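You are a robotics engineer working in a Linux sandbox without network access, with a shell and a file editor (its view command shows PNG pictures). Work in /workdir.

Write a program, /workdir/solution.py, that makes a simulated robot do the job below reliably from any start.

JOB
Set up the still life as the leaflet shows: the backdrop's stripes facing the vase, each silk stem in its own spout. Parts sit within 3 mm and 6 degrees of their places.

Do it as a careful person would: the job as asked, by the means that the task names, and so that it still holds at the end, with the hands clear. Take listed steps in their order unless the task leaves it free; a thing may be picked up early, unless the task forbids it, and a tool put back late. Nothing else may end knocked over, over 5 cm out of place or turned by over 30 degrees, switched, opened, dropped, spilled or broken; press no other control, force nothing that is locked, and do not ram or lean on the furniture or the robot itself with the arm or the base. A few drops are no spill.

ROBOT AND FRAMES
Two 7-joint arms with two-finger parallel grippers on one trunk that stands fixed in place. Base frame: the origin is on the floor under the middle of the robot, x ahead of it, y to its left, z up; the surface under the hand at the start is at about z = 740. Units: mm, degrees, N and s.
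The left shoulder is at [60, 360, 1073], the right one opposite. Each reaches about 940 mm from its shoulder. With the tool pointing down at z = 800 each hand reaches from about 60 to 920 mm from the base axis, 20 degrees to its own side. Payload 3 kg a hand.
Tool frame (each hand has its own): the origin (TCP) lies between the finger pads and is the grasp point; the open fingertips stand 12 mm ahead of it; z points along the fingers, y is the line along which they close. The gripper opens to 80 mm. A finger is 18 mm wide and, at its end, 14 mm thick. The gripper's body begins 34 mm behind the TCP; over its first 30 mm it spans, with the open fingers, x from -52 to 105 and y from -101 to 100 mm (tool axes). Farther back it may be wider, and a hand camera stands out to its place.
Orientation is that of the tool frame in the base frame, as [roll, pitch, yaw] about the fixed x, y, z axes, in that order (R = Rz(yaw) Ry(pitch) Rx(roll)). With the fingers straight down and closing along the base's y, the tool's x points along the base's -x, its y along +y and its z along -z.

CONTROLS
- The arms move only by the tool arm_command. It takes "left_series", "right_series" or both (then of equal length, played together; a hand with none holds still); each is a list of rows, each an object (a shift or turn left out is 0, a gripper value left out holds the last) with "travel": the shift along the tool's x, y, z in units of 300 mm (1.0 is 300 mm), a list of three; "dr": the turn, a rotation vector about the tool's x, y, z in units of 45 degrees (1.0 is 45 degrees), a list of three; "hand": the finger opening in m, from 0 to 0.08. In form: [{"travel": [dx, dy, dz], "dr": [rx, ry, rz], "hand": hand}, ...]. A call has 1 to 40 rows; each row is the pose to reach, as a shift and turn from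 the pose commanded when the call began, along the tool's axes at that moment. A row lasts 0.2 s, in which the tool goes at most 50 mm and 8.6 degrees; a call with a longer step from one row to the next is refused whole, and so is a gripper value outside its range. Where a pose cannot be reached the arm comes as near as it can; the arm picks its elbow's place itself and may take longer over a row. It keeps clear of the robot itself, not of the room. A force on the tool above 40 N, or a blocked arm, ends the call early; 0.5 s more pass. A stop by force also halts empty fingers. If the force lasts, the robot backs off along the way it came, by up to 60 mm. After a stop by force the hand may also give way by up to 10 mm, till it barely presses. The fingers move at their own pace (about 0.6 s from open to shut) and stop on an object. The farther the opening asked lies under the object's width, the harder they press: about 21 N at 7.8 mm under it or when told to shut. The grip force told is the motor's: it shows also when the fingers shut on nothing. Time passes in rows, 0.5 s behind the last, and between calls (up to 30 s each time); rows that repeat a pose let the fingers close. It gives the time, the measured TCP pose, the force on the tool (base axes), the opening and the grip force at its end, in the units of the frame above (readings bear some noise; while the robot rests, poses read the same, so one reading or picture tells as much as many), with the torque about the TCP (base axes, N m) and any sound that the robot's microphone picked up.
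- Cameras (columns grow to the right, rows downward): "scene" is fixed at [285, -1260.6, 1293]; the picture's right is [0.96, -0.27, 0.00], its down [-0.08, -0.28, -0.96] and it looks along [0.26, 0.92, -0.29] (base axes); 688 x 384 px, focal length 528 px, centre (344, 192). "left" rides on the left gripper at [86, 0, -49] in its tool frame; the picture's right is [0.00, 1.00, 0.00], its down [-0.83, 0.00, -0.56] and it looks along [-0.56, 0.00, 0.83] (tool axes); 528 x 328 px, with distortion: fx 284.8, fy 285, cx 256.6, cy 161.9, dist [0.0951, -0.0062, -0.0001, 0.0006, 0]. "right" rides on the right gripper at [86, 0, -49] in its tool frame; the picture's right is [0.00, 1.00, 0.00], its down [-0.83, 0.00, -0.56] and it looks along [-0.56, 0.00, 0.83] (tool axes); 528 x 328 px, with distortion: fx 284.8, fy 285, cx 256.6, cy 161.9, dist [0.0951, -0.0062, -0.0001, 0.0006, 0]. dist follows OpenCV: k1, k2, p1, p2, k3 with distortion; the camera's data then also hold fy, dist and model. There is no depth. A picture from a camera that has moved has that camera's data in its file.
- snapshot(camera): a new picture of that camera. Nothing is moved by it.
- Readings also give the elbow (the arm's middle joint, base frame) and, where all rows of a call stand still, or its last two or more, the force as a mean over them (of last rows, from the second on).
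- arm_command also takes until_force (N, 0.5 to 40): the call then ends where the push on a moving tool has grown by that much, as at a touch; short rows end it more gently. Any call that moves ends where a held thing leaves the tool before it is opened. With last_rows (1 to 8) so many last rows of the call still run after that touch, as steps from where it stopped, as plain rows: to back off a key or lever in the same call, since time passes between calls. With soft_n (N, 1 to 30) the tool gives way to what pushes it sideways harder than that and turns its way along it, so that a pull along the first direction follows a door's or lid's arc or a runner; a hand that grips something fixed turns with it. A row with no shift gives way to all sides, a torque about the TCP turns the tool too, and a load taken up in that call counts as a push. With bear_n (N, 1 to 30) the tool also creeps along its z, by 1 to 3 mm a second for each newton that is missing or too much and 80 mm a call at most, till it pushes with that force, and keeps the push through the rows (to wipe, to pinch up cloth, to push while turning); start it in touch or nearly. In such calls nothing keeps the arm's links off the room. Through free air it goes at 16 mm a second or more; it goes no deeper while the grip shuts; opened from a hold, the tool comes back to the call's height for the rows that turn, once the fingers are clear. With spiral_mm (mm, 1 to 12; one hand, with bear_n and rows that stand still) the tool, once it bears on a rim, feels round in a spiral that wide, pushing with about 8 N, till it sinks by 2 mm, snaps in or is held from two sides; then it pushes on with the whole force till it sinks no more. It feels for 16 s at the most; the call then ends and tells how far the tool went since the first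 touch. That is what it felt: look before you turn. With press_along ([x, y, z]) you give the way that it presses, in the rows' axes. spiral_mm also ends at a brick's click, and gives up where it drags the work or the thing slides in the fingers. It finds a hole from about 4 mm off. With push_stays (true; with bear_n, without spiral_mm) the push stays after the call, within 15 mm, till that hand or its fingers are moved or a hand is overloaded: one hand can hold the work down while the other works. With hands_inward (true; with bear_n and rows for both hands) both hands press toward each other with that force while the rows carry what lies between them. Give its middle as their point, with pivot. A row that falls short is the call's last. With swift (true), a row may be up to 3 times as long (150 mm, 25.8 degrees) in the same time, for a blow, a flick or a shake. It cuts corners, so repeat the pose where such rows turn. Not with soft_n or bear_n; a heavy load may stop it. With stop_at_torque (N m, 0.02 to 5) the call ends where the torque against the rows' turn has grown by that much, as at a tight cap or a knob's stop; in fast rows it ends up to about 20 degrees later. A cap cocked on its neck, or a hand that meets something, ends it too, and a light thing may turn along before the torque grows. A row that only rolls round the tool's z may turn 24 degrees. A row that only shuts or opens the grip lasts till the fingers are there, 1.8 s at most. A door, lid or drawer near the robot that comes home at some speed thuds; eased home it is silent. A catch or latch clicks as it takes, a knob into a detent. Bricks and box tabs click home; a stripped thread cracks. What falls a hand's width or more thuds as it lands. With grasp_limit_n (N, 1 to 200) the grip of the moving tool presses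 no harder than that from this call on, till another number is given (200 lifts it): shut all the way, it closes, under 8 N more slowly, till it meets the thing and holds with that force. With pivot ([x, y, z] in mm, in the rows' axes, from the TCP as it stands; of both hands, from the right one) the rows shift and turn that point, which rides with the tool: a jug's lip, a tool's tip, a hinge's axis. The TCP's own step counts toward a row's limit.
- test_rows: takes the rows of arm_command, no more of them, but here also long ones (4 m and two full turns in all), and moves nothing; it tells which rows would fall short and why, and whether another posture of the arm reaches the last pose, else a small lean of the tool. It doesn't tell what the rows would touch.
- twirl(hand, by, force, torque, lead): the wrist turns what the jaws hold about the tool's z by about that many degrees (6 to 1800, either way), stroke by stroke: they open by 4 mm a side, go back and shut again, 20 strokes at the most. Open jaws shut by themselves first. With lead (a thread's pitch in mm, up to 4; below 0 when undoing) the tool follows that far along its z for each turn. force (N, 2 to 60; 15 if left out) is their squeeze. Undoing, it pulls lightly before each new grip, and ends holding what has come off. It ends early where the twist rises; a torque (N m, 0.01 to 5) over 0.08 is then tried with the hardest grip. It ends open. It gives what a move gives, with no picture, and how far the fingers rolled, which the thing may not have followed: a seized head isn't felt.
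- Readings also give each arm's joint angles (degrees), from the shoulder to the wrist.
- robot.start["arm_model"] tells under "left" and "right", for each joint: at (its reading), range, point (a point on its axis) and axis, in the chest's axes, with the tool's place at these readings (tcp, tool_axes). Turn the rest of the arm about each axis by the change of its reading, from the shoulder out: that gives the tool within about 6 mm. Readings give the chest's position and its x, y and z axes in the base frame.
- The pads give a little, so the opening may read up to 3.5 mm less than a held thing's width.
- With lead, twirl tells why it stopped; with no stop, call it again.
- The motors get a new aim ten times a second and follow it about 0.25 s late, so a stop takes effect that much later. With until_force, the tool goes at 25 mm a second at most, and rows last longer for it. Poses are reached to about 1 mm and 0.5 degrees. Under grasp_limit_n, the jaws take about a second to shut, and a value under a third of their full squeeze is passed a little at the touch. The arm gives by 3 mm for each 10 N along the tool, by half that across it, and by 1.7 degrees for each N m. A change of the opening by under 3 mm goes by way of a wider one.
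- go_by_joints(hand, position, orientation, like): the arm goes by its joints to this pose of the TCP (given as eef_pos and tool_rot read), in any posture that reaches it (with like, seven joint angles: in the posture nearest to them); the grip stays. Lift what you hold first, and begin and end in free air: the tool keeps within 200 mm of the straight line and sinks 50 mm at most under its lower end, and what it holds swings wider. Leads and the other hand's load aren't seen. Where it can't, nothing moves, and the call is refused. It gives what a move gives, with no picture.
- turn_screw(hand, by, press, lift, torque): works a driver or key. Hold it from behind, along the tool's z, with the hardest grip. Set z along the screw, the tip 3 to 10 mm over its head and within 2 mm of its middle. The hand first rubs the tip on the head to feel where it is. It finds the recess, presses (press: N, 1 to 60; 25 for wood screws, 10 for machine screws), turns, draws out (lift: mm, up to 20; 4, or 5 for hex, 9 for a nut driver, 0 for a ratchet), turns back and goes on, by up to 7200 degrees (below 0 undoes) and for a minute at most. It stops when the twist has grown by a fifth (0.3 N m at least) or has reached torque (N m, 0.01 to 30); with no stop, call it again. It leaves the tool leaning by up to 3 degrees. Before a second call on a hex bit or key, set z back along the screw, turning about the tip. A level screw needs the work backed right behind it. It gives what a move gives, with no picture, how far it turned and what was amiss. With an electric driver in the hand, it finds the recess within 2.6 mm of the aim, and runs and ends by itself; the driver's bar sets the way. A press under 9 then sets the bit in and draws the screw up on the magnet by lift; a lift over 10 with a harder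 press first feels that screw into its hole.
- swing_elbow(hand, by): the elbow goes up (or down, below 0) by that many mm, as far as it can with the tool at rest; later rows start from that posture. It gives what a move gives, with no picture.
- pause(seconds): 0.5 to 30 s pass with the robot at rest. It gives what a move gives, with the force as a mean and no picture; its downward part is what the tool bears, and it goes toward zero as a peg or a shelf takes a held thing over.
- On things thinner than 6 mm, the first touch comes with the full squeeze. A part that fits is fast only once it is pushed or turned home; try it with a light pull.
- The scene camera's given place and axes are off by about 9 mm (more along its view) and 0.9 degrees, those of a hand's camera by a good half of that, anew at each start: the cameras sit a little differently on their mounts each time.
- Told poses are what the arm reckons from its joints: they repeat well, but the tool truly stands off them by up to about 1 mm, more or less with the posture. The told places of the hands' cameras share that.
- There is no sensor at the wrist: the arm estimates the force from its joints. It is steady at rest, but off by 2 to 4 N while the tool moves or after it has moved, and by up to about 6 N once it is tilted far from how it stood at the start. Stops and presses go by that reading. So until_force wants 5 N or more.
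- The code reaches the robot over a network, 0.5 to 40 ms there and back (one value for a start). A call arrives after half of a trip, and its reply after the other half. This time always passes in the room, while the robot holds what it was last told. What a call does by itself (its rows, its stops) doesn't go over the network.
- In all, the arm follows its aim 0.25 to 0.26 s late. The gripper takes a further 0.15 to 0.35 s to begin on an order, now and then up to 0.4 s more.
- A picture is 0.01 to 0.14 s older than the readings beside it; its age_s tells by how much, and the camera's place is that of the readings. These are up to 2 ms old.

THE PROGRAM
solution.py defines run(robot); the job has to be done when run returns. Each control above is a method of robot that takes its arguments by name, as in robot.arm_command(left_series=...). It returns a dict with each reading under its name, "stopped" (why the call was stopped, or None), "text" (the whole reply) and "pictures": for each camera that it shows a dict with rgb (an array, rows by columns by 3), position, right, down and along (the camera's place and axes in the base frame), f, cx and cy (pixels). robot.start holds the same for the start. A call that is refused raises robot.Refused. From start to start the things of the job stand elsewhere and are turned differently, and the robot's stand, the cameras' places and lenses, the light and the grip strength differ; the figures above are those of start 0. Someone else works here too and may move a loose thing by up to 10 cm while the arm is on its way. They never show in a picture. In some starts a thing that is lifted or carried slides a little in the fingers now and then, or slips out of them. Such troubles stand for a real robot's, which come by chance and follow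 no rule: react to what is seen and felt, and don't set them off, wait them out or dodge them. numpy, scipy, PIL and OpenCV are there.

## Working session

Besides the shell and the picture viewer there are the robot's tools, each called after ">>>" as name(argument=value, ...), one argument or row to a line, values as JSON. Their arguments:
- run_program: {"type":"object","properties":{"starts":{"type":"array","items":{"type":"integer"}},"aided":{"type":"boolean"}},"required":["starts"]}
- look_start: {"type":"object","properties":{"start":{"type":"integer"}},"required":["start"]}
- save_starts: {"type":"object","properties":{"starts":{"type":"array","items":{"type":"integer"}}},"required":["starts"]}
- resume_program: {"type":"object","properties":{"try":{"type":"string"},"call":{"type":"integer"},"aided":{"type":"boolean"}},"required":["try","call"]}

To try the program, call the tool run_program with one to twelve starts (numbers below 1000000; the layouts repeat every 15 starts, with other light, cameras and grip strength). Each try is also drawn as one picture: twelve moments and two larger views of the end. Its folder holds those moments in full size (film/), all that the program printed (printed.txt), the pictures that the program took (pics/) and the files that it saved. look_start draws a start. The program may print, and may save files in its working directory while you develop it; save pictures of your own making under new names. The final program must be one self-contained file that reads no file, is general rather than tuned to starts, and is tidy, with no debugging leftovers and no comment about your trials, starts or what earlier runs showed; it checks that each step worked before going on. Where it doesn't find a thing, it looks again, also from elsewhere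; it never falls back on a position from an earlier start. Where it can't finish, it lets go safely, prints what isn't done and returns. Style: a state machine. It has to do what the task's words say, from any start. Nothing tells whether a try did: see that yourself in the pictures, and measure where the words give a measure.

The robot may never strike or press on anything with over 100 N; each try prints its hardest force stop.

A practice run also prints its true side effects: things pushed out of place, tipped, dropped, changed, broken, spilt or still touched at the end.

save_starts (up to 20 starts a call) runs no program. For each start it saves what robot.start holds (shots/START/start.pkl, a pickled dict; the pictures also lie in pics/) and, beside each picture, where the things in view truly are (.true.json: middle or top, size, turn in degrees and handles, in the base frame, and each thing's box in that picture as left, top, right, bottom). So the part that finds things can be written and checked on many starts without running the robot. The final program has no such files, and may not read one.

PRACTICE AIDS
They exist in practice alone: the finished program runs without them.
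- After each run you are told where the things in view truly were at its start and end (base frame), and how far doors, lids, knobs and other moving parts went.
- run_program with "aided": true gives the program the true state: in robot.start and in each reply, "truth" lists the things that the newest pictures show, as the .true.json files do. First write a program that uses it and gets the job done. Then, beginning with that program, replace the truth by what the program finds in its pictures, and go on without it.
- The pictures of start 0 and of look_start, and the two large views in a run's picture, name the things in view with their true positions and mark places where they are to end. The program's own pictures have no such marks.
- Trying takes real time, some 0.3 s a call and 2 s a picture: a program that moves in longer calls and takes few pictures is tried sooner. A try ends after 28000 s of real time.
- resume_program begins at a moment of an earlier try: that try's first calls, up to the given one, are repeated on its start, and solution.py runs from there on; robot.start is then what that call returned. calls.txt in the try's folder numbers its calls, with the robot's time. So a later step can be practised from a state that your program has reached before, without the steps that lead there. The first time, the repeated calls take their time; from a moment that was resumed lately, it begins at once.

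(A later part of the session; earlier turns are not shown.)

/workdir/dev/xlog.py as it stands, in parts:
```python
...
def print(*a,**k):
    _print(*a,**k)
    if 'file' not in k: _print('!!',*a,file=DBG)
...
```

>>> run_program(
  starts=[240,241,242,243,244,245,246,247,248,250,252,254],
  aided=true,
)

```text
start 240: the program ran to its end; ended at 854 s after 554 calls; force stops 0; side effects: none; picture: runs/027_start240/film.png
truly, at the start (base frame, mm): striped backdrop middle [605.0, 315.0, 877.0], turned 0.0 degrees; flat vase middle [483.0, -76.0, 796.0], turned 134.0 degrees; five spout lid middle [530.0, -335.0, 776.0], turned -21.0 degrees; silk fern middle [665.0, 200.0, 835.0], turned -90.0 degrees; silk daisy middle [433.0, 67.0, 754.0], turned 86.0 degrees; silk rose middle [448.0, 132.0, 759.0], turned 4.0 degrees; silk poppy middle [823.0, 125.0, 753.0], turned 149.0 degrees; silk leaf sprig middle [544.0, 200.0, 834.0], turned -90.0 degrees; still life stage middle [655.0, -25.0, 771.0], turned -90.0 degrees; still life board middle [605.0, -25.0, 766.0], turned -90.0 degrees
truly, at the end (base frame, mm): striped backdrop middle [719.0, -26.0, 893.0], turned -90.0 degrees; flat vase middle [633.0, -24.0, 812.0], turned 91.0 degrees; five spout lid middle [633.0, -24.0, 871.0], turned 91.0 degrees; silk fern middle [629.0, 52.0, 928.0], turned -88.0 degrees; silk daisy middle [631.0, 17.0, 935.0], turned 106.0 degrees; silk rose middle [631.0, -21.0, 934.0], turned 4.0 degrees; silk poppy middle [635.0, -65.0, 938.0], turned 177.0 degrees; silk leaf sprig middle [635.0, -100.0, 927.0], turned -92.0 degrees; still life board middle [605.0, -25.0, 766.0], turned -90.0 degrees; still life stage middle [655.0, -25.0,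 771.0], turned -90.0 degrees
Traceback (most recent call last):
  File "solution.py", line 2184, in run
    try: j.run()
         ~~~~~^^
  File "solution.py", line 1790, in run
    state = state()
  File "solution.py", line 2171, in g
    return f(self)
  File "solution.py", line 2051, in review
    T = refit(part, self.places[name], self.agree(name, views), 1, part.sunk_shape, wobble=0)
                                       ~~~~~~~~~~^^^^^^^^^^^^^
  File "solution.py", line 1957, in agree
    base, shape, T = ("lid", PARTS["lid"].shape, self.base_of(name)) if name in STEMS else ("stage", STAGE, self.stage)
                                                 ~~~~~~~~~~~~^^^^^^
  File "solution.py", line 1366, in base_of
    return pose((*T[:2, 3], seat[2, 3]), axes(Z, T[:3, 0] * np.sign(T[:3, 0] @ seat[:3, 0])))
                            ~~~~^^^^^^
TypeError: 'NoneType' object is not subscriptable

stage [654.83 -24.59 768.8 ] calls 554 real 1015

start 241: the program ran to its end; ended at 1256 s after 831 calls; force stops 0; side effects: none; picture: runs/027_start241/film.png
truly, at the start (base frame, mm): striped backdrop middle [605.0, 265.0, 877.0], turned 0.0 degrees; flat vase middle [675.0, -320.0, 796.0], turned 78.0 degrees; five spout lid middle [463.0, -157.0, 776.0], turned -139.0 degrees; silk fern middle [665.0, 150.0, 835.0], turned -90.0 degrees; silk daisy middle [452.0, 45.0, 761.0], turned -65.0 degrees; silk rose middle [474.0, 87.0, 759.0], turned 101.0 degrees; silk poppy middle [606.0, -89.0, 778.0], turned -12.0 degrees; silk leaf sprig middle [544.0, 150.0, 834.0], turned -90.0 degrees; still life stage middle [655.0, -75.0, 771.0], turned -90.0 degrees; still life board middle [605.0, -75.0, 766.0], turned -90.0 degrees
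truly, at the end (base frame, mm): striped backdrop middle [715.0, -74.0, 893.0], turned -90.0 degrees; flat vase middle [634.0, -76.0, 812.0], turned 90.0 degrees; five spout lid middle [633.0, -76.0, 871.0], turned -90.0 degrees; silk fern middle [633.0, 1.0, 928.0], turned -86.0 degrees; silk daisy middle [634.0, -35.0, 935.0], turned -162.0 degrees; silk rose middle [630.0, -79.0, 934.0], turned -5.0 degrees; silk poppy middle [633.0, -119.0, 937.0], turned -4.0 degrees; silk leaf sprig middle [633.0, -152.0, 926.0], turned -86.0 degrees
the vase is not where it should be
Not in place: vase, lid, rose, daisy, poppy, sprig, fern
stage [655.08 -74.67 768.42] calls 831 real 1454

start 242: the program ran to its end; ended at 1356 s after 906 calls; force stops 0; side effects: sl fern on the floor; picture: runs/027_start242/film.png
truly, at the start (base frame, mm): striped backdrop middle [705.0, 365.0, 877.0], turned 0.0 degrees; flat vase middle [769.0, -263.0, 796.0], turned 178.0 degrees; five spout lid middle [544.0, -181.0, 776.0], turned -120.0 degrees; silk fern middle [765.0, 250.0, 835.0], turned -90.0 degrees; silk daisy middle [569.0, 177.0, 759.0], turned -36.0 degrees; silk rose middle [587.0, 4.0, 765.0], turned -140.0 degrees; silk poppy middle [587.0, 74.0, 758.0], turned -179.0 degrees; silk leaf sprig middle [644.0, 250.0, 834.0], turned -90.0 degrees; still life stage middle [755.0, 25.0, 771.0], turned -90.0 degrees; still life board middle [705.0, 25.0, 766.0], turned -90.0 degrees
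truly, at the end (base frame, mm): striped backdrop middle [813.0, 26.0, 893.0], turned -90.0 degrees; flat vase middle [734.0, 26.0, 812.0], turned 92.0 degrees; five spout lid middle [734.0, 27.0, 871.0], turned 92.0 degrees; silk daisy middle [732.0, 68.0, 936.0], turned 166.0 degrees; silk rose middle [732.0, 23.0, 934.0], turned -6.0 degrees; silk poppy middle [735.0, -16.0, 937.0], turned 3.0 degrees; silk leaf sprig middle [736.0, -50.0, 926.0], turned -83.0 degrees
the vase is not where it should be
the sprig is not where it should be
the fern is not where it should be
Not in place: fern
stage [755.39  26.41 767.9 ] calls 906 real 1585

start 243: the program ran to its end; ended at 1370 s after 942 calls; force stops 0; side effects: none; picture: runs/027_start243/film.png
truly, at the start (base frame, mm): striped backdrop middle [605.0, 365.0, 877.0], turned 0.0 degrees; flat vase middle [651.0, -301.0, 796.0], turned 97.0 degrees; five spout lid middle [488.0, -308.0, 776.0], turned -138.0 degrees; silk fern middle [665.0, 250.0, 835.0], turned -90.0 degrees; silk daisy middle [432.0, 173.0, 754.0], turned 110.0 degrees; silk rose middle [783.0, 209.0, 757.0], turned -31.0 degrees; silk poppy middle [610.0, 288.0, 766.0], turned -63.0 degrees; silk leaf sprig middle [544.0, 250.0, 834.0], turned -90.0 degrees; still life stage middle [655.0, 25.0, 771.0], turned -90.0 degrees; still life board middle [605.0, 25.0, 766.0], turned -90.0 degrees
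truly, at the end (base frame, mm): striped backdrop middle [713.0, 26.0, 893.0], turned -90.0 degrees; flat vase middle [632.0, 25.0, 812.0], turned 92.0 degrees; five spout lid middle [632.0, 24.0, 871.0], turned 93.0 degrees; silk fern middle [627.0, 101.0, 928.0], turned -92.0 degrees; silk daisy middle [629.0, 66.0, 935.0], turned 99.0 degrees; silk rose middle [630.0, 27.0, 934.0], turned 176.0 degrees; silk poppy middle [633.0, -17.0, 938.0], turned -111.0 degrees; silk leaf sprig middle [635.0, -52.0, 926.0], turned -80.0 degrees
carry: the left arm was stopped on its way: stopped (left hand): the held thing left the tool; the commanded pose is now the measured one
the poppy is not where it should be
the fern is not where it should be
insert: the fern does not go in
align: the lid is not to be seen at its place
align: the fern does not come in line
the fern is not where it should be
the vase is not where it should be
Not in place: vase, lid, rose, daisy, poppy, sprig, fern
stage [655.42  25.57 768.15] calls 942 real 1584

start 244: the program ran to its end; ended at 1111 s after 731 calls; force stops 0; side effects: none; picture: runs/027_start244/film.png
truly, at the start (base frame, mm): striped backdrop middle [605.0, 415.0, 877.0], turned 0.0 degrees; flat vase middle [476.0, -116.0, 796.0], turned 132.0 degrees; five spout lid middle [499.0, -245.0, 776.0], turned -159.0 degrees; silk fern middle [665.0, 300.0, 835.0], turned -90.0 degrees; silk daisy middle [686.0, 497.0, 753.0], turned 89.0 degrees; silk rose middle [474.0, 199.0, 759.0], turned 107.0 degrees; silk poppy middle [754.0, 367.0, 759.0], turned -171.0 degrees; silk leaf sprig middle [544.0, 300.0, 834.0], turned -90.0 degrees; still life stage middle [655.0, 75.0, 771.0], turned -90.0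 degrees; still life board middle [605.0, 75.0, 766.0], turned -90.0 degrees
truly, at the end (base frame, mm): striped backdrop middle [713.0, 75.0, 893.0], turned -90.0 degrees; flat vase middle [632.0, 74.0, 812.0], turned 90.0 degrees; five spout lid middle [633.0, 74.0, 871.0], turned 90.0 degrees; silk fern middle [633.0, 152.0, 928.0], turned -96.0 degrees; silk daisy middle [632.0, 116.0, 935.0], turned 27.0 degrees; silk rose middle [636.0, 74.0, 934.0], turned 6.0 degrees; silk poppy middle [632.0, 32.0, 938.0], turned -32.0 degrees; silk leaf sprig middle [633.0, -2.0, 927.0], turned -92.0 degrees
carry: the left arm was stopped on its way: stopped (left hand): the held thing left the tool; the commanded pose is now the measured one
the poppy is not where it should be
the vase is not where it should be
Not in place: vase, lid, rose, daisy, poppy, sprig, fern
stage [653.98  74.93 768.18] calls 731 real 1281

start 245: the program ran to its end; ended at 1120 s after 737 calls; force stops 0; side effects: none; picture: runs/027_start245/film.png
truly, at the start (base frame, mm): striped backdrop middle [655.0, 265.0, 877.0], turned 0.0 degrees; flat vase middle [504.0, -232.0, 796.0], turned 19.0 degrees; five spout lid middle [469.0, -123.0, 771.0], turned -68.0 degrees; silk fern middle [715.0, 150.0, 835.0], turned -90.0 degrees; silk daisy middle [487.0, 6.0, 759.0], turned 179.0 degrees; silk rose middle [581.0, 0.0, 765.0], turned 71.0 degrees; silk poppy middle [848.0, -22.0, 759.0], turned -12.0 degrees; silk leaf sprig middle [594.0, 150.0, 834.0], turned -90.0 degrees; still life board middle [655.0, -75.0, 766.0], turned -90.0 degrees; still life stage middle [705.0, -75.0, 771.0], turned -90.0 degrees
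truly, at the end (base frame, mm): striped backdrop middle [763.0, -74.0, 893.0], turned -90.0 degrees; flat vase middle [683.0, -73.0, 812.0], turned 90.0 degrees; five spout lid middle [684.0, -73.0, 871.0], turned 90.0 degrees; silk fern middle [683.0, 4.0, 928.0], turned -88.0 degrees; silk daisy middle [684.0, -32.0, 935.0], turned -158.0 degrees; silk rose middle [680.0, -71.0, 934.0], turned 12.0 degrees; silk poppy middle [685.0, -116.0, 938.0], turned 83.0 degrees; silk leaf sprig middle [684.0, -149.0, 926.0], turned -87.0 degrees
the vase is not where it should be
Not in place: vase, lid, rose, daisy, poppy, sprig, fern
stage [705.32 -74.95 768.16] calls 737 real 1272

start 246: the program ran to its end; ended at 969 s after 634 calls; force stops 1, the hardest at 40 N; side effects: none; picture: runs/027_start246/film.png
truly, at the start (base frame, mm): striped backdrop middle [555.0, 415.0, 877.0], turned 0.0 degrees; flat vase middle [613.0, -291.0, 796.0], turned 86.0 degrees; five spout lid middle [432.0, -243.0, 776.0], turned -118.0 degrees; silk fern middle [615.0, 300.0, 835.0], turned -90.0 degrees; silk daisy middle [397.0, 97.0, 759.0], turned -47.0 degrees; silk rose middle [647.0, 371.0, 819.0], turned -174.0 degrees; silk poppy middle [389.0, 143.0, 759.0], turned 60.0 degrees; silk leaf sprig middle [494.0, 300.0, 834.0], turned -90.0 degrees; still life stage middle [605.0, 75.0, 771.0], turned -90.0 degrees; still life board middle [555.0, 75.0, 766.0], turned -90.0 degrees; flower leaflet middle [881.0, -176.0, 873.0], turned -91.0 degrees
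truly, at the end (base frame, mm): striped backdrop middle [663.0, 76.0, 893.0], turned -90.0 degrees; flat vase middle [583.0, 76.0, 812.0], turned 90.0 degrees; five spout lid middle [583.0, 77.0, 871.0], turned 91.0 degrees; silk fern middle [579.0, 153.0, 928.0], turned -82.0 degrees; silk daisy middle [583.0, 118.0, 935.0], turned -111.0 degrees; silk rose middle [582.0, 73.0, 934.0], turned 67.0 degrees; silk poppy middle [584.0, 34.0, 937.0], turned 17.0 degrees; silk leaf sprig middle [585.0, 1.0, 927.0], turned -89.0 degrees
align: the sprig does not come in line
align: the sprig does not come in line
align: the sprig does not come in line
align: the sprig does not come in line
The still life is set up.
stage [604.45  75.04 768.12] calls 634 real 1185

start 247: the program ran to its end; ended at 1287 s after 887 calls; force stops 0; side effects: none; picture: runs/027_start247/film.png
truly, at the start (base frame, mm): striped backdrop middle [605.0, 365.0, 877.0], turned 0.0 degrees; flat vase middle [508.0, -35.0, 796.0], turned 168.0 degrees; five spout lid middle [565.0, -283.0, 776.0], turned -55.0 degrees; silk fern middle [665.0, 250.0, 835.0], turned -90.0 degrees; silk daisy middle [521.0, 318.0, 826.0], turned -12.0 degrees; silk rose middle [529.0, 131.0, 765.0], turned 90.0 degrees; silk poppy middle [819.0, 161.0, 753.0], turned 42.0 degrees; silk leaf sprig middle [545.0, 250.0, 833.0], turned -93.0 degrees; still life stage middle [655.0, 25.0, 771.0], turned -90.0 degrees; still life board middle [605.0, 25.0, 766.0], turned -90.0 degrees
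truly, at the end (base frame, mm): striped backdrop middle [713.0, 25.0, 893.0], turned -90.0 degrees; flat vase middle [632.0, 25.0, 812.0], turned 91.0 degrees; five spout lid middle [633.0, 25.0, 871.0], turned 92.0 degrees; silk fern middle [629.0, 101.0, 928.0], turned -87.0 degrees; silk daisy middle [631.0, 66.0, 935.0], turned 24.0 degrees; silk rose middle [629.0, 22.0, 934.0], turned 4.0 degrees; silk poppy middle [635.0, -17.0, 938.0], turned 135.0 degrees; silk leaf sprig middle [635.0, -51.0, 927.0], turned -89.0 degrees
the vase is not where it should be
align: the daisy does not come in line
align: the daisy does not come in line
the vase is not where it should be
Not in place: vase, lid, rose, daisy, poppy, sprig, fern
stage [654.19  25.96 767.61] calls 887 real 1555

start 248: the program ran to its end; ended at 797 s after 517 calls; force stops 0; side effects: none; picture: runs/027_start248/film.png
truly, at the start (base frame, mm): striped backdrop middle [605.0, 215.0, 877.0], turned 0.0 degrees; flat vase middle [742.0, -362.0, 796.0], turned -121.0 degrees; five spout lid middle [797.0, -223.0, 768.0], turned 89.0 degrees; silk fern middle [665.0, 100.0, 835.0], turned -90.0 degrees; silk daisy middle [425.0, -26.0, 753.0], turned 94.0 degrees; silk rose middle [829.0, 158.0, 751.0], turned 61.0 degrees; silk poppy middle [528.0, -142.0, 772.0], turned 142.0 degrees; silk leaf sprig middle [544.0, 100.0, 834.0], turned -90.0 degrees; still life stage middle [655.0, -125.0, 771.0], turned -90.0 degrees; still life board middle [605.0, -125.0, 766.0], turned -90.0 degrees
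truly, at the end (base frame, mm): striped backdrop middle [713.0, -125.0, 893.0], turned -90.0 degrees; flat vase middle [632.0, -125.0, 812.0], turned -90.0 degrees; five spout lid middle [632.0, -125.0, 871.0], turned -90.0 degrees; silk fern middle [631.0, -48.0, 928.0], turned -92.0 degrees; silk daisy middle [631.0, -84.0, 936.0], turned 81.0 degrees; silk rose middle [631.0, -123.0, 934.0], turned 121.0 degrees; silk poppy middle [632.0, -168.0, 937.0], turned 15.0 degrees; silk leaf sprig middle [632.0, -201.0, 926.0], turned -85.0 degrees; still life board middle [605.0, -125.0, 766.0], turned -90.0 degrees; still life stage middle [655.0, -125.0, 771.0], turned -90.0 degrees
grasp: the hand meets something on its way to the lid
Traceback (most recent call last):
  File "solution.py", line 2184, in run
    try: j.run()
         ~~~~~^^
  File "solution.py", line 1790, in run
    state = state()
  File "solution.py", line 2171, in g
    return f(self)
  File "solution.py", line 2051, in review
    T = refit(part, self.places[name], self.agree(name, views), 1, part.sunk_shape, wobble=0)
                                       ~~~~~~~~~~^^^^^^^^^^^^^
  File "solution.py", line 1957, in agree
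    base, shape, T = ("lid", PARTS["lid"].shape, self.base_of(name)) if name in STEMS else ("stage", STAGE, self.stage)
                                                 ~~~~~~~~~~~~^^^^^^
  File "solution.py", line 1366, in base_of
    return pose((*T[:2, 3], seat[2, 3]), axes(Z, T[:3, 0] * np.sign(T[:3, 0] @ seat[:3, 0])))
                            ~~~~^^^^^^
TypeError: 'NoneType' object is not subscriptable

stage [ 653.91 -124.36  768.61] calls 517 real 980

start 250: the program ran to its end; ended at 905 s after 601 calls; force stops 0; side effects: none; picture: runs/027_start250/film.png
truly, at the start (base frame, mm): striped backdrop middle [605.0, 215.0, 877.0], turned 0.0 degrees; flat vase middle [621.0, -494.0, 796.0], turned 1.0 degrees; five spout lid middle [677.0, -395.0, 776.0], turned -75.0 degrees; silk fern middle [665.0, 100.0, 835.0], turned -90.0 degrees; silk daisy middle [495.0, -195.0, 765.0], turned -169.0 degrees; silk rose middle [527.0, 18.0, 819.0], turned -104.0 degrees; silk poppy middle [541.0, -124.0, 764.0], turned 85.0 degrees; silk leaf sprig middle [544.0, 100.0, 834.0], turned -90.0 degrees; still life board middle [605.0, -125.0, 766.0], turned -90.0 degrees
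truly, at the end (base frame, mm): striped backdrop middle [713.0, -124.0, 893.0], turned -90.0 degrees; flat vase middle [632.0, -126.0, 812.0], turned 91.0 degrees; five spout lid middle [633.0, -126.0, 871.0], turned -88.0 degrees; silk fern middle [629.0, -50.0, 928.0], turned -88.0 degrees; silk daisy middle [631.0, -85.0, 935.0], turned 106.0 degrees; silk rose middle [631.0, -130.0, 934.0], turned 99.0 degrees; silk poppy middle [634.0, -169.0, 937.0], turned 18.0 degrees; silk leaf sprig middle [635.0, -203.0, 927.0], turned -82.0 degrees; still life board middle [605.0, -125.0, 766.0], turned -90.0 degrees; still life stage middle [655.0, -125.0, 771.0], turned -90.0 degrees
align: the sprig does not come in line
align: the lid is not to be seen at its place
align: the lid is not to be seen at its place
align: the lid is not to be seen at its place
Traceback (most recent call last):
  File "solution.py", line 2184, in run
    try: j.run()
         ~~~~~^^
  File "solution.py", line 1790, in run
    state = state()
  File "solution.py", line 2171, in g
    return f(self)
  File "solution.py", line 2051, in review
    T = refit(part, self.places[name], self.agree(name, views), 1, part.sunk_shape, wobble=0)
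                                       ~~~~~~~~~~^^^^^^^^^^^^^
  File "solution.py", line 1957, in agree
    base, shape, T = ("lid", PARTS["lid"].shape, self.base_of(name)) if name in STEMS else ("stage", STAGE, self.stage)
                                                 ~~~~~~~~~~~~^^^^^^
  File "solution.py", line 1366, in base_of
    return pose((*T[:2, 3], seat[2, 3]), axes(Z, T[:3, 0] * np.sign(T[:3, 0] @ seat[:3, 0])))
                            ~~~~^^^^^^
TypeError: 'NoneType' object is not subscriptable

stage [ 654.6  -124.13  767.95] calls 601 real 1103

start 252: the program ran to its end; ended at 966 s after 644 calls; force stops 0; side effects: none; picture: runs/027_start252/film.png
truly, at the start (base frame, mm): striped backdrop middle [705.0, 364.0, 877.0], turned 0.0 degrees; flat vase middle [725.0, -300.0, 796.0], turned 95.0 degrees; five spout lid middle [623.0, 14.0, 776.0], turned 71.0 degrees; silk fern middle [765.0, 250.0, 835.0], turned -90.0 degrees; silk daisy middle [831.0, 283.0, 759.0], turned 77.0 degrees; silk rose middle [576.0, 149.0, 759.0], turned 168.0 degrees; silk poppy middle [692.0, 400.0, 815.0], turned 36.0 degrees; silk leaf sprig middle [644.0, 250.0, 834.0], turned -90.0 degrees
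truly, at the end (base frame, mm): striped backdrop middle [813.0, 26.0, 893.0], turned -90.0 degrees; flat vase middle [733.0, 26.0, 812.0], turned 91.0 degrees; five spout lid middle [733.0, 26.0, 871.0], turned 92.0 degrees; silk fern middle [728.0, 103.0, 928.0], turned -83.0 degrees; silk daisy middle [731.0, 67.0, 936.0], turned 178.0 degrees; silk rose middle [729.0, 24.0, 934.0], turned -4.0 degrees; silk poppy middle [735.0, -16.0, 938.0], turned 134.0 degrees; silk leaf sprig middle [735.0, -50.0, 927.0], turned -88.0 degrees; still life board middle [705.0, 25.0, 766.0], turned -90.0 degrees; still life stage middle [755.0, 25.0, 771.0], turned -90.0 degrees
Traceback (most recent call last):
  File "solution.py", line 2184, in run
    try: j.run()
         ~~~~~^^
  File "solution.py", line 1790, in run
    state = state()
  File "solution.py", line 2171, in g
    return f(self)
  File "solution.py", line 2051, in review
    T = refit(part, self.places[name], self.agree(name, views), 1, part.sunk_shape, wobble=0)
                                       ~~~~~~~~~~^^^^^^^^^^^^^
  File "solution.py", line 1957, in agree
    base, shape, T = ("lid", PARTS["lid"].shape, self.base_of(name)) if name in STEMS else ("stage", STAGE, self.stage)
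                                                 ~~~~~~~~~~~~^^^^^^
  File "solution.py", line 1366, in base_of
    return pose((*T[:2, 3], seat[2, 3]), axes(Z, T[:3, 0] * np.sign(T[:3, 0] @ seat[:3, 0])))
                            ~~~~^^^^^^
TypeError: 'NoneType' object is not subscriptable

stage [754.64  25.05 768.23] calls 644 real 1130

start 254: the program ran to its end; ended at 830 s after 531 calls; force stops 0; side effects: none; picture: runs/027_start254/film.png
truly, at the start (base frame, mm): striped backdrop middle [605.0, 365.0, 877.0], turned 0.0 degrees; flat vase middle [676.0, -193.0, 796.0], turned 69.0 degrees; five spout lid middle [515.0, -106.0, 776.0], turned -46.0 degrees; silk fern middle [665.0, 250.0, 835.0], turned -90.0 degrees; silk daisy middle [528.0, 12.0, 765.0], turned 2.0 degrees; silk rose middle [801.0, 107.0, 752.0], turned 179.0 degrees; silk poppy middle [536.0, 117.0, 764.0], turned 106.0 degrees; silk leaf sprig middle [544.0, 250.0, 834.0], turned -90.0 degrees; still life stage middle [655.0, 25.0, 771.0], turned -90.0 degrees; still life board middle [605.0, 25.0, 766.0], turned -90.0 degrees; flower leaflet middle [967.0, -214.0, 873.0], turned -90.0 degrees
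truly, at the end (base frame, mm): striped backdrop middle [713.0, 26.0, 893.0], turned -90.0 degrees; flat vase middle [633.0, 27.0, 812.0], turned 90.0 degrees; five spout lid middle [633.0, 27.0, 871.0], turned 90.0 degrees; silk fern middle [633.0, 104.0, 928.0], turned -92.0 degrees; silk daisy middle [633.0, 68.0, 935.0], turned 76.0 degrees; silk rose middle [631.0, 29.0, 934.0], turned 63.0 degrees; silk poppy middle [633.0, -16.0, 937.0], turned 5.0 degrees; silk leaf sprig middle [634.0, -49.0, 926.0], turned -87.0 degrees; still life board middle [605.0, 25.0, 766.0], turned -90.0 degrees; still life stage middle [655.0, 25.0, 771.0], turned -90.0 degrees
Traceback (most recent call last):
  File "solution.py", line 2184, in run
    try: j.run()
         ~~~~~^^
  File "solution.py", line 1790, in run
    state = state()
  File "solution.py", line 2171, in g
    return f(self)
  File "solution.py", line 2051, in review
    T = refit(part, self.places[name], self.agree(name, views), 1, part.sunk_shape, wobble=0)
                                       ~~~~~~~~~~^^^^^^^^^^^^^
  File "solution.py", line 1957, in agree
    base, shape, T = ("lid", PARTS["lid"].shape, self.base_of(name)) if name in STEMS else ("stage", STAGE, self.stage)
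                                                 ~~~~~~~~~~~~^^^^^^
  File "solution.py", line 1366, in base_of
    return pose((*T[:2, 3], seat[2, 3]), axes(Z, T[:3, 0] * np.sign(T[:3, 0] @ seat[:3, 0])))
                            ~~~~^^^^^^
TypeError: 'NoneType' object is not subscriptable

stage [654.5   25.24 768.45] calls 531 real 985
```

```bash
cd /workdir/dev; for s in 240 241 246; do echo == $s; grep -n -A1 'place backdrop' /workdir/runs/027_start$s/debug.txt | cut -c1-150; grep 'fit#.* backdrop' /workdir/runs/027_start$s/debug.txt | tail -1 | cut -c1-200; done; ./lg 027_start240 '^insert.*backdrop' 34 170; grep -c DETOUR /workdir/runs/027_*/debug.txt
```

```text
== 240
24:  . place backdrop [-49.9 334.6 -16.1] z[0.   0.04 1.  ] y[-1.  0.  0.]  [357.1  90. ]
25-  .    true striped backdrop [-49.8 339.6 108.2] 0.0 2
--
118:  . place backdrop [57.4 -0.7  0.2] z[-0.04  0.    1.  ] y[-0.01  1.   -0.  ]  [5.6 2.4]
119-  .    true striped backdrop [ 54.2   0.6 124.2] -90.0 2
--
169:  . place backdrop [54.4 -2.   0.8] z[0.04 0.   1.  ] y[ 0.  1. -0.] SEATED [2.4 2.3]
170-  .    true striped backdrop [ 62.2  -1.4 124.2] -90.0 2
  . fit#140 backdrop v[132, 133, 134, 135] sh0.44 met[66, 99, 69, 83] d[ 0.9  0.9 -0.1] r[-0.1  1.   0. ] [55.3 -1.   0.7] z[0.06 0.   1.  ] y[ 0.  1. -0.]
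== 241
26:  . place backdrop [-49.1 335.4 -16.6] z[0.   0.04 1.  ] y[-1.  0.  0.]  [357.5  90. ]
27-  .    true striped backdrop [-50.1 339.7 108.6] 0.0 2
--
89:  . place backdrop [57.7 -1.5 -0.2] z[-0.01  0.    1.  ] y[ 0.  1. -0.] SEATED [2.3 0.7]
90-  .    true striped backdrop [ 55.9  -1.3 124.6] -90.0 1
--
665:  . place backdrop [57.9  1.3  0.2] z[ 0.02 -0.    1.  ] y[-0.  1.  0.] SEATED [2.6 1.2]
666-  .    true striped backdrop [ 59.9   0.7 124.6] -90.0 1
  . fit#308 backdrop v[212, 213, 214] sh0.68 met[0, 212, 81] d[-0.   0.5  0.3] r[ 0.1  0.9 -0.1] [57.9  1.3  0.2] z[ 0.02 -0.    1.  ] y[-0.  1.  0.]
== 246
25:  . place backdrop [-46.7 334.4 -17.2] z[-0.01  0.04  1.  ] y[-1.    0.01 -0.01]  [355.7  89.2]
26-  .    true striped backdrop [-49.5 340.  108.9] 0.0 2
--
87:  . place backdrop [57.4  0.3 -0.1] z[0. 0. 1.] y[-0.  1. -0.] SEATED [0.5 0.4]
88-  .    true striped backdrop [ 58.5   1.  124.9] -90.0 0
--
704:  . place backdrop [57.   1.3 -0.4] z[ 0. -0.  1.] y[-0.  1.  0.] SEATED [1.3 0.2]
705-  .    true striped backdrop [ 58.5   1.  124.9] -90.0 0
  . fit#223 backdrop v[171, 172, 173, 174] sh0.53 met[76, 104, 94, 135] d[-0.4  1.  -0.3] r[ 0.2 -0.1 -0.2] [57.   1.3 -0.4] z[ 0. -0.  1.] y[-0.  1.  0.]
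insert #123 t188 r235 cpu17 backdrop left seat c48 o22 hold[1.8 0.6 228.4] z[-0. 0. -1.]
 . #124 cmd left rows11 op2.9 F[0.9, -1.0, -1.7] M[0.19, 0.24, 0.06] STOP row 11 (left hand): 
 . #125 cmd left rows6 op2.9 F[-1.0, -0.1, 0.8] M[0.1, 0.01, -0.01] 
 . #126 cmd left rows11 op2.9 F[1.2, 3.1, 0.2] M[-0.14, 0.25, 0.19] 
 . #127 cmd left rows6 op2.9 F[0.8, 2.3, -2.5] M[-0.3, 0.0, -0.01] 
 . #128 cmd left rows9 op2.9 F[2.3, -1.8, -0.6] M[0.2, 0.15, 0.05] 
 . #129 cmd left rows7 op2.9 F[2.6, 0.9, -1.7] M[-0.11, 0.16, 0.01] 
 . #130 cmd left rows8 op2.9 F[1.6, 1.4, 1.7] M[0.0, 0.07, 0.18] 
 . #131 cmd left rows5 op5.7 F[0.2, 0.6, -0.8] M[-0.06, 0.09, 0.02] 
 . #132 cmd left rows5 op21.6 F[1.1, 0.6, -0.8] M[-0.01, 0.15, 0.01] 
 . #133 cmd left rows6 op21.6 F[0.2, -0.4, -0.9] M[0.06, 0.05, -0.19] 
check #133 t208 r276 cpu17 
 . view 33 left az-90 el56 eye [56. 87. 327.]
 . view 34 right az80 el25 eye [9. -269. 204.]
 . view 35 right az30 el25 eye [-178. -137. 210.]
 . fit#37 stage v[33, 34, 35] sh0.64 met[177, 140, 181] d[-0. -0. -0.] r[0. -0. -0.] [-0. -0. -0.] z[-0. -0. 1.] y[0. 1. 0.]
 . fit#38 backdrop v[33, 34, 35] sh0.65 met[0, 46, 147] d[0.6 0. -0.1] r[-0.2 -2.4 0.4] [57.4 -0.7 0.2] z[-0.04 0. 1.] y[-0.01 1. -0.]
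choose #142 t219 r294 cpu17 
 . place backdrop [57.4 -0.7 0.2] z[-0.04 0. 1.] y[-0.01 1. -0.] [5.6 2.4]
 . true striped backdrop [54.2 0.6 124.2] -90.0 2
inspect_part #142 t219 r294 cpu18 backdrop right seat c47 o22 hold[0. 0. 228.] z[0. 0. -1.]
 . #144 swing right to err14 extra+0.1 DETOUR op80.1 
 . view 36 right az24 el40 eye [-150. -85. 365.]
 . view 37 right az-25 el20 eye [-190. 116. 280.]
 . fit#39 backdrop v[36, 37] sh0.68 met[192, 173] d[-2.4 0.2 0.5] r[0. 0.8 -0.6] [55. -0.5 0.6] z[-0.03 0. 1.] y[0. 1. -0.]
fetch #149 t230 r307 cpu18 backdrop right seat c47 o22 hold[0. 0. 228.] z[0. 0. -1.]
 . #150 cmd right rows5 op22.1 F[0.6, -1.8, -0.6] M[0.0, 0.05, 0.07] 
 . view 38 right az87 el56 eye [-4. -86. 326.]
 . fit#40 backdrop v[36, 37, 38] sh0.69 met[191, 173, 51] d[0.7 -0.4 0.2] r[-0. -0.1 -0.1] [55.7 -0.9 0.9] z[-0.03 0. 1.] y[0. 1. -0.]
grasp #153 t237 r315 cpu19 
 . #154 cmd right rows6 op22.1 F[0.8, -2.0, 0.9] M[0.28, 0.11, 0.25] 
 . #155 cmd right rows9 op22.1 F[1.3, -0.8, -0.2] M[0.09, 0.17, 0.14] 
 . #156 cmd right rows5 op2.9 F[0.7, -1.0, -0.5] M[0.17, 0.03, -0.01] 
 . #157 cmd right rows6 op2.9 F[1.4, -2.9, -2.4] M[0.3, 0.05, 0.01] 
/workdir/runs/027_start240/debug.txt:4
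/workdir/runs/027_start241/debug.txt:5
/workdir/runs/027_start242/debug.txt:2
/workdir/runs/027_start243/debug.txt:3
/workdir/runs/027_start244/debug.txt:5
/workdir/runs/027_start245/debug.txt:0
/workdir/runs/027_start246/debug.txt:4
/workdir/runs/027_start247/debug.txt:0
/workdir/runs/027_start248/debug.txt:1
/workdir/runs/027_start250/debug.txt:1
/workdir/runs/027_start252/debug.txt:1
/workdir/runs/027_start254/debug.txt:1
```

```bash
cd /workdir/dev; ./lg 027_start240 '^carry.*backdrop' 26 170; echo ...;  ./lg 027_start240 '^grasp #153' 48 170 | tail -43; grep -h DETOUR /workdir/runs/027_*/debug.txt | cut -c1-110
```

```text
carry #110 t170 r203 cpu14 backdrop left seat c48 o22 hold[0.4 0.5 228.4] z[-0. -0. -1.]
 . #111 swing left to [124. 343. 239.] err1 extra+0.4 op2.9 
 . #112 swing left to [57. 1. 183.] err0 extra+0.1 op2.9 
align #112 t174 r210 cpu14 
 . view 28 right az30 el25 eye [-183. -131. 207.]
 . view 29 right az80 el25 eye [10. -268. 204.]
 . view 30 left az-90 el54 eye [55. 95. 332.]
 . fit#33 stage v[28, 29, 30] sh0.73 met[244, 209, 173] d[-0. -0. -0.] r[0. -0. -0.] [-0. -0. -0.] z[-0. -0. 1.] y[0. 1. 0.]
 . fit#34 backdrop v[28, 29, 30] sh0.75 met[117, 52, 0] d[-1.3 -0.5 0.] r[-0.1 -0.1 0.5] [56.7 -2.4 58.3] z[-0. 0.03 1.] y[-0.01 1. -0.03]
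 . #121 cmd left rows10 op2.9 F[1.6, 0.5, -1.0] M[-0.04, 0.19, 0.05] 
 . view 31 right az80 el25 eye [10. -269. 204.]
 . view 32 left az-90 el54 eye [58. 96. 306.]
 . fit#35 stage v[31, 32] sh0.72 met[190, 209] d[-0. -0. -0.] r[0. -0. -0.] [-0. -0. -0.] z[-0. -0. 1.] y[0. 1. 0.]
 . fit#36 backdrop v[31, 32, 28] sh0.79 met[66, 0, 117] d[0.2 0.1 -0.] r[-0. 0.1 0.1] [59.1 -4. 33.2] z[-0. 0.04 1.] y[-0. 1. -0.04]
insert #123 t188 r235 cpu17 backdrop left seat c48 o22 hold[1.8 0.6 228.4] z[-0. 0. -1.]
 . #124 cmd left rows11 op2.9 F[0.9, -1.0, -1.7] M[0.19, 0.24, 0.06] STOP row 11 (left hand): 
 . #125 cmd left rows6 op2.9 F[-1.0, -0.1, 0.8] M[0.1, 0.01, -0.01] 
 . #126 cmd left rows11 op2.9 F[1.2, 3.1, 0.2] M[-0.14, 0.25, 0.19] 
 . #127 cmd left rows6 op2.9 F[0.8, 2.3, -2.5] M[-0.3, 0.0, -0.01] 
 . #128 cmd left rows9 op2.9 F[2.3, -1.8, -0.6] M[0.2, 0.15, 0.05] 
 . #129 cmd left rows7 op2.9 F[2.6, 0.9, -1.7] M[-0.11, 0.16, 0.01] 
 . #130 cmd left rows8 op2.9 F[1.6, 1.4, 1.7] M[0.0, 0.07, 0.18] 
 . #131 cmd left rows5 op5.7 F[0.2, 0.6, -0.8] M[-0.06, 0.09, 0.02] 
 . #132 cmd left rows5 op21.6 F[1.1, 0.6, -0.8] M[-0.01, 0.15, 0.01] 
 . #133 cmd left rows6 op21.6 F[0.2, -0.4, -0.9] M[0.06, 0.05, -0.19] 
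check #133 t208 r276 cpu17 
...
carry #157 t245 r325 cpu19 backdrop right seat c47 o22 hold[-0.1 0.5 228.4] z[0.01 -0. -1.]
 . #158 swing right to [119. -89. 220.] err1 extra+0.0 op2.9 
 . #159 swing right to [58. 2. 183.] err1 extra+0.2 op2.9 
align #159 t248 r329 cpu19 
 . view 39 left az-30 el25 eye [-184. 135. 205.]
 . view 40 left az-80 el26 eye [-4. 309. 224.]
 . view 41 right az89 el58 eye [54. -78. 338.]
 . fit#41 stage v[39, 40, 41] sh0.83 met[290, 287, 167] d[0. -0. -0.] r[0. -0. -0.] [0. -0. -0.] z[-0. -0. 1.] y[0. 1. 0.]
 . fit#42 backdrop v[39, 40, 41] sh0.68 met[105, 48, 0] d[0.8 2.4 -2.] r[0.1 0.3 0.2] [58.7 0.1 56.5] z[0.01 0.03 1.] y[0. 1. -0.03]
 . #168 cmd right rows9 op2.9 F[0.6, -1.9, -1.7] M[0.22, 0.09, 0.18] 
 . view 42 left az-80 el26 eye [-4. 309. 224.]
 . view 43 right az89 el58 eye [52. -79. 316.]
 . fit#43 stage v[42, 43] sh0.63 met[250, 124] d[0. -0. -0.] r[0. -0. -0.] [0. -0. -0.] z[-0. -0. 1.] y[0. 1. 0.]
 . fit#44 backdrop v[42, 43, 39] sh0.68 met[37, 0, 98] d[0.3 0.2 -0.1] r[0.1 -0.2 -0.] [57.8 -2.8 33.6] z[-0. 0.04 1.] y[-0.01 1. -0.04]
insert #170 t261 r357 cpu21 backdrop right seat c47 o22 hold[-1.6 -1.6 230.4] z[0.01 -0.01 -1.]
 . #171 cmd right rows11 op2.9 F[2.0, -2.6, 0.0] M[0.32, 0.29, 0.24] 
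 . #172 cmd right rows6 op2.9 F[1.0, -1.2, -0.8] M[0.12, 0.02, 0.06] 
 . #173 cmd right rows9 op2.9 F[1.4, -1.3, -2.0] M[0.01, 0.14, 0.1] 
 . #174 cmd right rows7 op2.6 F[-0.1, -1.9, -1.2] M[0.12, 0.15, -0.03] 
 . #175 cmd right rows8 op2.6 F[-0.4, -1.5, -0.2] M[0.15, 0.16, 0.03] 
 . #176 cmd right rows5 op5.5 F[0.8, -1.4, 1.2] M[0.14, 0.2, 0.1] 
 . #177 cmd right rows5 op21.6 F[0.8, -1.4, 1.1] M[0.15, 0.19, 0.06] 
 . #178 cmd right rows6 op21.6 F[-1.0, -2.2, -0.8] M[0.14, -0.21, 0.07] 
check #178 t277 r382 cpu21 
 . view 44 right az89 el56 eye [51. -87. 329.]
 . view 45 left az-70 el25 eye [-42. 256. 205.]
 . view 46 left az-20 el26 eye [-204. 92. 206.]
 . fit#45 stage v[44, 45, 46] sh0.71 met[118, 237, 221] d[-0. -0. -0.] r[0. 0. -0.] [-0. -0. -0.] z[0. -0. 1.] y[0. 1. 0.]
 . fit#46 backdrop v[44, 45, 46] sh0.62 met[1, 134, 112] d[-0.5 -1.1 -0.2] r[-0.3 2. -0.5] [58.1 -0.6 -0.4] z[0.03 0. 1.] y[0.01 1. -0.]
choose #187 t288 r396 cpu22 
inspect_part #187 t288 r396 cpu22 backdrop right seat c46 o22 hold[0. 0. 228.] z[0. 0. -1.]
 . view 47 right az25 el40 eye [-136. -87. 364.]
 . view 48 right az-25 el20 eye [-176. 115. 280.]
 . fit#47 backdrop v[47, 48] sh0.66 met[178, 172] d[-3.8 -1.4 1.1] r[0. 0.5 0.4] [54.4 -2. 0.8] z[0.04 0. 1.] y[0. 1. -0.]
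choose #194 t300 r409 cpu23 
 . place backdrop [54.4 -2. 0.8] z[0.04 0. 1.] y[0. 1. -0.] SEATED [2.4 2.3]
 . true striped backdrop [62.2 -1.4 124.2] -90.0 2
inspect_part #194 t300 r409 cpu23 vase right seat c50 o12 hold[0. 0. 84.] z[-0. -0. -1.]
 . #195 swing right to err6 extra+0.1 op21.6 
 . view 49 right az-25 el60 eye [-257. -7. 229.]
 . view 50 right az75 el60 eye [-200. -140. 231.]
 . fit#48 vase v[49, 50] sh0.83 met[225, 237] d[1.8 -0.9 -0.5] r[0.3 0.2 -0.5] [-171.5 -50.7 -18.5] z[0.01 0.01 1.] y[-0.68 0.73 -0.]
 . fit#49 mouth v[49, 50] sh1.00 met[96, 96] d[0.1 -0.1 -0.7] r[-0. 0. 0.3] [-170.7 -49.8 -19.2] z[0. 0. 1.] y[-0.69 0.73 -0.]
  . #144 swing right to  err14 extra+0.1 DETOUR op80.1  
  . #256 swing right to [ -84. -201.  137.] err10 extra+0.1 DETOUR op12.5  
  . #468 swing left to  err1 extra+1.5 DETOUR op10.7  
  . #472 swing left to  err10 extra+0.1 DETOUR op10.7  
  . #2 swing right to  err14 extra+0.4 DETOUR op80.0  
  . #401 swing right to [-100.  -52.  239.] err12 extra+0.1 DETOUR op3.8  
  . #457 swing right to [-113.  148.  402.] err19 extra+0.3 DETOUR op4.2  
  . #458 swing right to [ 28. -88. 460.] err19 extra+0.4 DETOUR op4.2  
  . #780 swing right to  err11 extra+0.1 DETOUR op10.6  
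  . #86 swing left to [ 58.   2. 184.] err2 extra+1.1 DETOUR op2.9  
  . #351 swing left to  err10 extra+0.2 DETOUR op10.7  
  . #307 swing left to [-129.  125.  198.] err11 extra+0.0 DETOUR op3.5  
  . #359 swing left to [151.  55. 277.] err24 extra-0.1 DETOUR op0.0 stopped (left hand): the held thing left 
  . #739 swing left to  err11 extra+0.1 DETOUR op11.0  
  . #75 swing left to  err11 extra+0.1 DETOUR op22.1  
  . #252 swing left to  err12 extra+0.1 DETOUR op21.8  
  . #273 swing left to [-29. 280. 241.] err10 extra-0.0 DETOUR op3.8  
  . #494 swing right to  err13 extra+0.0 DETOUR op10.8  
  . #553 swing right to  err11 extra+0.4 DETOUR op10.8  
  . #9 swing left to  err11 extra+1.0 DETOUR op80.1  
  . #81 swing left to [ 78. 330. 212.] err14 extra+0.1 DETOUR op2.9  
  . #82 swing left to [ 98. 112. 243.] err20 extra+1.3 DETOUR op2.9  
  . #227 swing left to [-113.  144.  213.] err19 extra+0.1 DETOUR op3.9  
  . #421 swing right to  err10 extra+0.1 DETOUR op11.5  
  . #317 swing right to [-127.  -48.  172.] err14 extra-0.1 DETOUR op3.8  
  . #75 swing left to  err17 extra+0.1 DETOUR op80.0  
  . #413 swing left to  err12 extra+0.0 DETOUR op11.6  
```

```bash
cd /workdir/dev; for s in 240 241 242 243 244 245 246 247 248 250 252 254; do echo == $s; awk '/^check/{f=1} f&&/place backdrop/{print; getline; print} /^inspect_part.*vase.*seat/{exit}' /workdir/runs/027_start$s/debug.txt | sed 's/  */ /g' | cut -c1-120; done; ls /workdir/runs/003_start0 | head -30
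```

```text
== 240
 . place backdrop [57.4 -0.7 0.2] z[-0.04 0. 1. ] y[-0.01 1. -0. ] [5.6 2.4]
 . true striped backdrop [ 54.2 0.6 124.2] -90.0 2
 . place backdrop [54.4 -2. 0.8] z[0.04 0. 1. ] y[ 0. 1. -0.] SEATED [2.4 2.3]
 . true striped backdrop [ 62.2 -1.4 124.2] -90.0 2
== 241
 . place backdrop [57.7 -1.5 -0.2] z[-0.01 0. 1. ] y[ 0. 1. -0.] SEATED [2.3 0.7]
 . true striped backdrop [ 55.9 -1.3 124.6] -90.0 1
== 242
 . place backdrop [57.8 -1. -0.4] z[0.03 0. 1. ] y[-0.01 1. -0. ] [3.4 1.7]
 . true striped backdrop [ 61.6 -1.4 125.1] -90.0 2
== 243
 . place backdrop [58.3 0.3 0.5] z[-0. 0. 1.] y[-0. 1. -0.] SEATED [1. 0.4]
 . true striped backdrop [ 57.6 0.4 124.8] -90.0 0
== 244
 . place backdrop [57.8 -0.1 0.1] z[ 0.01 -0. 1. ] y[-0. 1. 0.] SEATED [0.4 0.4]
 . true striped backdrop [ 59. 0.1 124.8] -90.0 0
== 245
 . place backdrop [58.4 0.7 -0.2] z[0. 0. 1.] y[-0.01 1. -0. ] SEATED [1.1 0.4]
 . true striped backdrop [ 57.7 1. 124.8] -90.0 0
== 246
 . place backdrop [57.4 0.3 -0.1] z[0. 0. 1.] y[-0. 1. -0.] SEATED [0.5 0.4]
 . true striped backdrop [ 58.5 1. 124.9] -90.0 0
== 247
 . place backdrop [58.8 -1. 0.5] z[-0.04 0. 1. ] y[-0.01 1. -0. ] [4.1 2.2]
 . true striped backdrop [ 54.8 -1. 125.4] -90.0 2
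 . place backdrop [58.3 0. 0. ] z[ 0. -0. 1.] y[0. 1. 0.] SEATED [0.9 0.3]
 . true striped backdrop [ 58.8 -1. 125.4] -90.0 0
== 248
 . place backdrop [57.9 0. 0.6] z[ 0.01 -0. 1. ] y[0. 1. 0.] SEATED [1. 0.5]
 . true striped backdrop [ 59.1 -0.6 124.4] -90.0 0
== 250
 . place backdrop [57.6 0.7 -0.9] z[0. 0. 1.] y[ 0. 1. -0.] SEATED [1.3 0.1]
 . true striped backdrop [ 58.4 0.1 125. ] -90.0 0
== 252
 . place backdrop [58.2 0.5 -0.1] z[0. 0. 1.] y[-0. 1. -0.] SEATED [1. 0.3]
 . true striped backdrop [ 58.4 0.9 124.8] -90.0 0
== 254
 . place backdrop [58.1 0.3 0. ] z[0. 0. 1.] y[-0. 1. -0.] SEATED [0.6 0.3]
 . true striped backdrop [ 58.5 0.8 124.5] -90.0 0
calls.txt
film
film.png
fl_0.pkl
fl_0.png
fl_1.pkl
fl_1.png
fl_2.pkl
fl_2.png
lid_0.pkl
lid_0.png
lid_1.pkl
lid_1.png
lid_2.pkl
lid_2.png
lid_3.pkl
lid_3.png
lid_4.pkl
lid_4.png
lid_5.pkl
lid_5.png
lid_6.pkl
lid_6.png
pics
pop_0.pkl
pop_0.png
pop_1.pkl
pop_1.png
printed.txt
rack_0.pkl
```

```bash
cd /workdir/dev; cat > t31.py <<'EOF'
import glob,re,sys
for f in sorted(glob.glob(f'/workdir/runs/{sys.argv[1]}_*/debug.txt')):
    L=[re.sub(r' +',' ',l.rstrip()) for l in open(f)]
    for i,l in enumerate(L):
        if l.startswith('insert') and sys.argv[2] in l:
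            j=next((k for k in range(i+1,len(L)) if not L[k].startswith(' ')),None)
            if not L[j].startswith('check'): print(f[-13:-10],'FAILED',L[j]); continue
            fit=next(L[k] for k in range(j,len(L)) if 'fit#' in L[k] and sys.argv[2] in L[k])
            tr=next((L[k] for k in range(j,len(L)) if 'true' in L[k] and sys.argv[2] in L[k]),'')
            print(f[-13:-10],l.split()[6],l[l.index('hold'):],'|',re.sub(r'.*rows\d+ ','',L[j-4])[:52],'|',re.sub(r'.*(F\[.*?\]).*',r'\1',L[j-2]),'|',fit[fit.index(' d['):fit.index('] [')+1],tr[tr.find('['):])
EOF
python3 t31.py 027 backdrop
```

```text
240 left hold[ 1.8 0.6 228.4] z[-0. 0. -1.] | op2.9 F[1.6, 1.4, 1.7] M[0.0, 0.07, 0.18] | F[1.1, 0.6, -0.8] |  d[ 0.6 0. -0.1] r[-0.2 -2.4 0.4] [ 54.2 0.6 124.2] -90.0 2
240 right hold[ -1.6 -1.6 230.4] z[ 0.01 -0.01 -1. ] | op2.6 F[-0.4, -1.5, -0.2] M[0.15, 0.16, 0.03] | F[0.8, -1.4, 1.1] |  d[-0.5 -1.1 -0.2] r[-0.3 2. -0.5] [ 62.2 -1.4 124.2] -90.0 2
241 left hold[ -0.1 31.5 228.1] z[-0. -0. -1.] | op2.9 F[0.5, 0.7, 2.3] M[0.1, 0.24, 0.31] | F[-0.5, 0.9, 1.1] |  d[-0.3 -0.3 -0.9] r[ 0.2 -0.8 0.1] [ 55.9 -1.3 124.6] -90.0 1
241 right hold[ 0.1 0.2 227.8] z[-0. -0.01 -1. ] | op2.9 F[0.0, -0.6, 0.4] M[-0.07, 0.01, 0.02] | F[-0.4, -0.4, 0.0] |  d[-0. 0.5 0.3] r[ 0.1 0.9 -0.1] [ 59.9 0.7 124.6] -90.0 1
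242 left hold[ 2.4 59.7 229.6] z[-0.01 -0.43 -0.9 ] | op2.9 F[0.4, 1.9, -0.1] M[-0.12, 0.05, 0.11] | F[1.8, 1.2, -0.6] |  d[ 0.1 -1.5 -0. ] r[-0.3 1.6 0.6] [ 61.6 -1.4 125.1] -90.0 2
242 left hold[ 2.3 58.6 235.9] z[-0.01 -0.58 -0.82] | op2.9 F[0.1, 0.4, 0.4] M[0.15, -0.02, 0.19] | F[1.5, 0.6, 1.2] |  d[-0.2 -0.7 -0. ] r[-0.4 -0.1 0.5] 
243 left hold[ 0.4 1. 228.4] z[-0. -0. -1.] | op2.6 F[0.5, 1.6, 1.2] M[-0.12, -0.01, 0.0] | F[-0.1, 0.3, -0.5] |  d[ 0.1 -0.6 -0.1] r[-0.4 -0.4 0.4] [ 57.6 0.4 124.8] -90.0 0
244 left hold[ 0.7 0.1 228.3] z[ 0. -0. -1.] | op2.9 F[-0.8, 1.2, 0.5] M[-0.13, -0.23, -0.11] | F[-0.7, 0.8, 0.2] |  d[-0.4 -0.4 0. ] r[0. 0.1 0.1] [ 59. 0.1 124.8] -90.0 0
245 left hold[ 0.5 60.6 228.9] z[-0. -0.26 -0.97] | op2.8 F[-0.3, 1.0, 0.7] M[-0.08, -0.01, 0.17] | F[0.3, 0.1, 0.6] |  d[-0. -0.4 0.4] r[-0.2 0.2 0.4] [ 57.7 1. 124.8] -90.0 0
246 left hold[ 0.5 30.7 228.8] z[ 0.01 0. -1. ] | op2.9 F[1.9, 0.8, -1.7] M[-0.21, 0.32, 0.19] | F[2.9, 1.1, -1.3] |  d[-1.4 -0.2 0.6] r[-0.2 0.4 0.2] [ 58.5 1. 124.9] -90.0 0
247 left hold[ 1.4 -1. 228.9] z[-0. -0. -1.] | op2.9 F[0.2, -1.1, 2.3] M[0.08, -0.12, 0.09] | F[-0.8, -0.4, 0.7] |  d[ 0.7 -0.5 0. ] r[-0. -2.3 0.3] [ 54.8 -1. 125.4] -90.0 2
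247 right hold[ -0.6 -1. 228.3] z[ 0. 0. -1.] | op2.9 F[0.3, -0.4, 3.5] M[-0.18, 0.19, 0.11] | F[0.6, -0.8, 1.3] |  d[-0.4 0.3 0. ] r[ 0.2 0.2 -0.1] [ 58.8 -1. 125.4] -90.0 0
248 right hold[ -0.5 59.8 228.9] z[ 0. -0. -1.] | op2.9 F[1.6, -0.1, 0.5] M[0.11, -0.07, -0.09] | F[1.1, 0.7, -0.4] |  d[-0. 0.7 1.2] r[ 0.2 0.3 -0.2] [ 59.1 -0.6 124.4] -90.0 0
250 right hold[ 0. 59.2 229.4] z[ 0. -0. -1.] | op2.9 F[-0.6, -0.3, 0.1] M[0.16, -0.36, 0.27] | F[-0.4, -0.3, -0.9] |  d[-0.3 0.1 -0.5] r[-0.1 0. 0. ] [ 58.4 0.1 125. ] -90.0 0
252 left hold[ 1. 60.2 229.1] z[-0. -0.42 -0.91] | op2.8 F[-2.2, 0.7, 0.0] M[0.22, -0.15, 0.21] | F[-1.9, -1.0, -0.6] |  d[-0.2 0.2 -0. ] r[-0.2 0. 0.1] [ 58.4 0.9 124.8] -90.0 0
254 left hold[ -0.9 -0.6 228.9] z[ 0. -0. -1.] | op2.6 F[0.2, -0.7, 1.7] M[0.14, -0.04, -0.06] | F[-0.2, -0.7, 1.0] |  d[-0.6 -0.7 0.8] r[-0.3 0. 0.3] [ 58.5 0.8 124.5] -90.0 0
```

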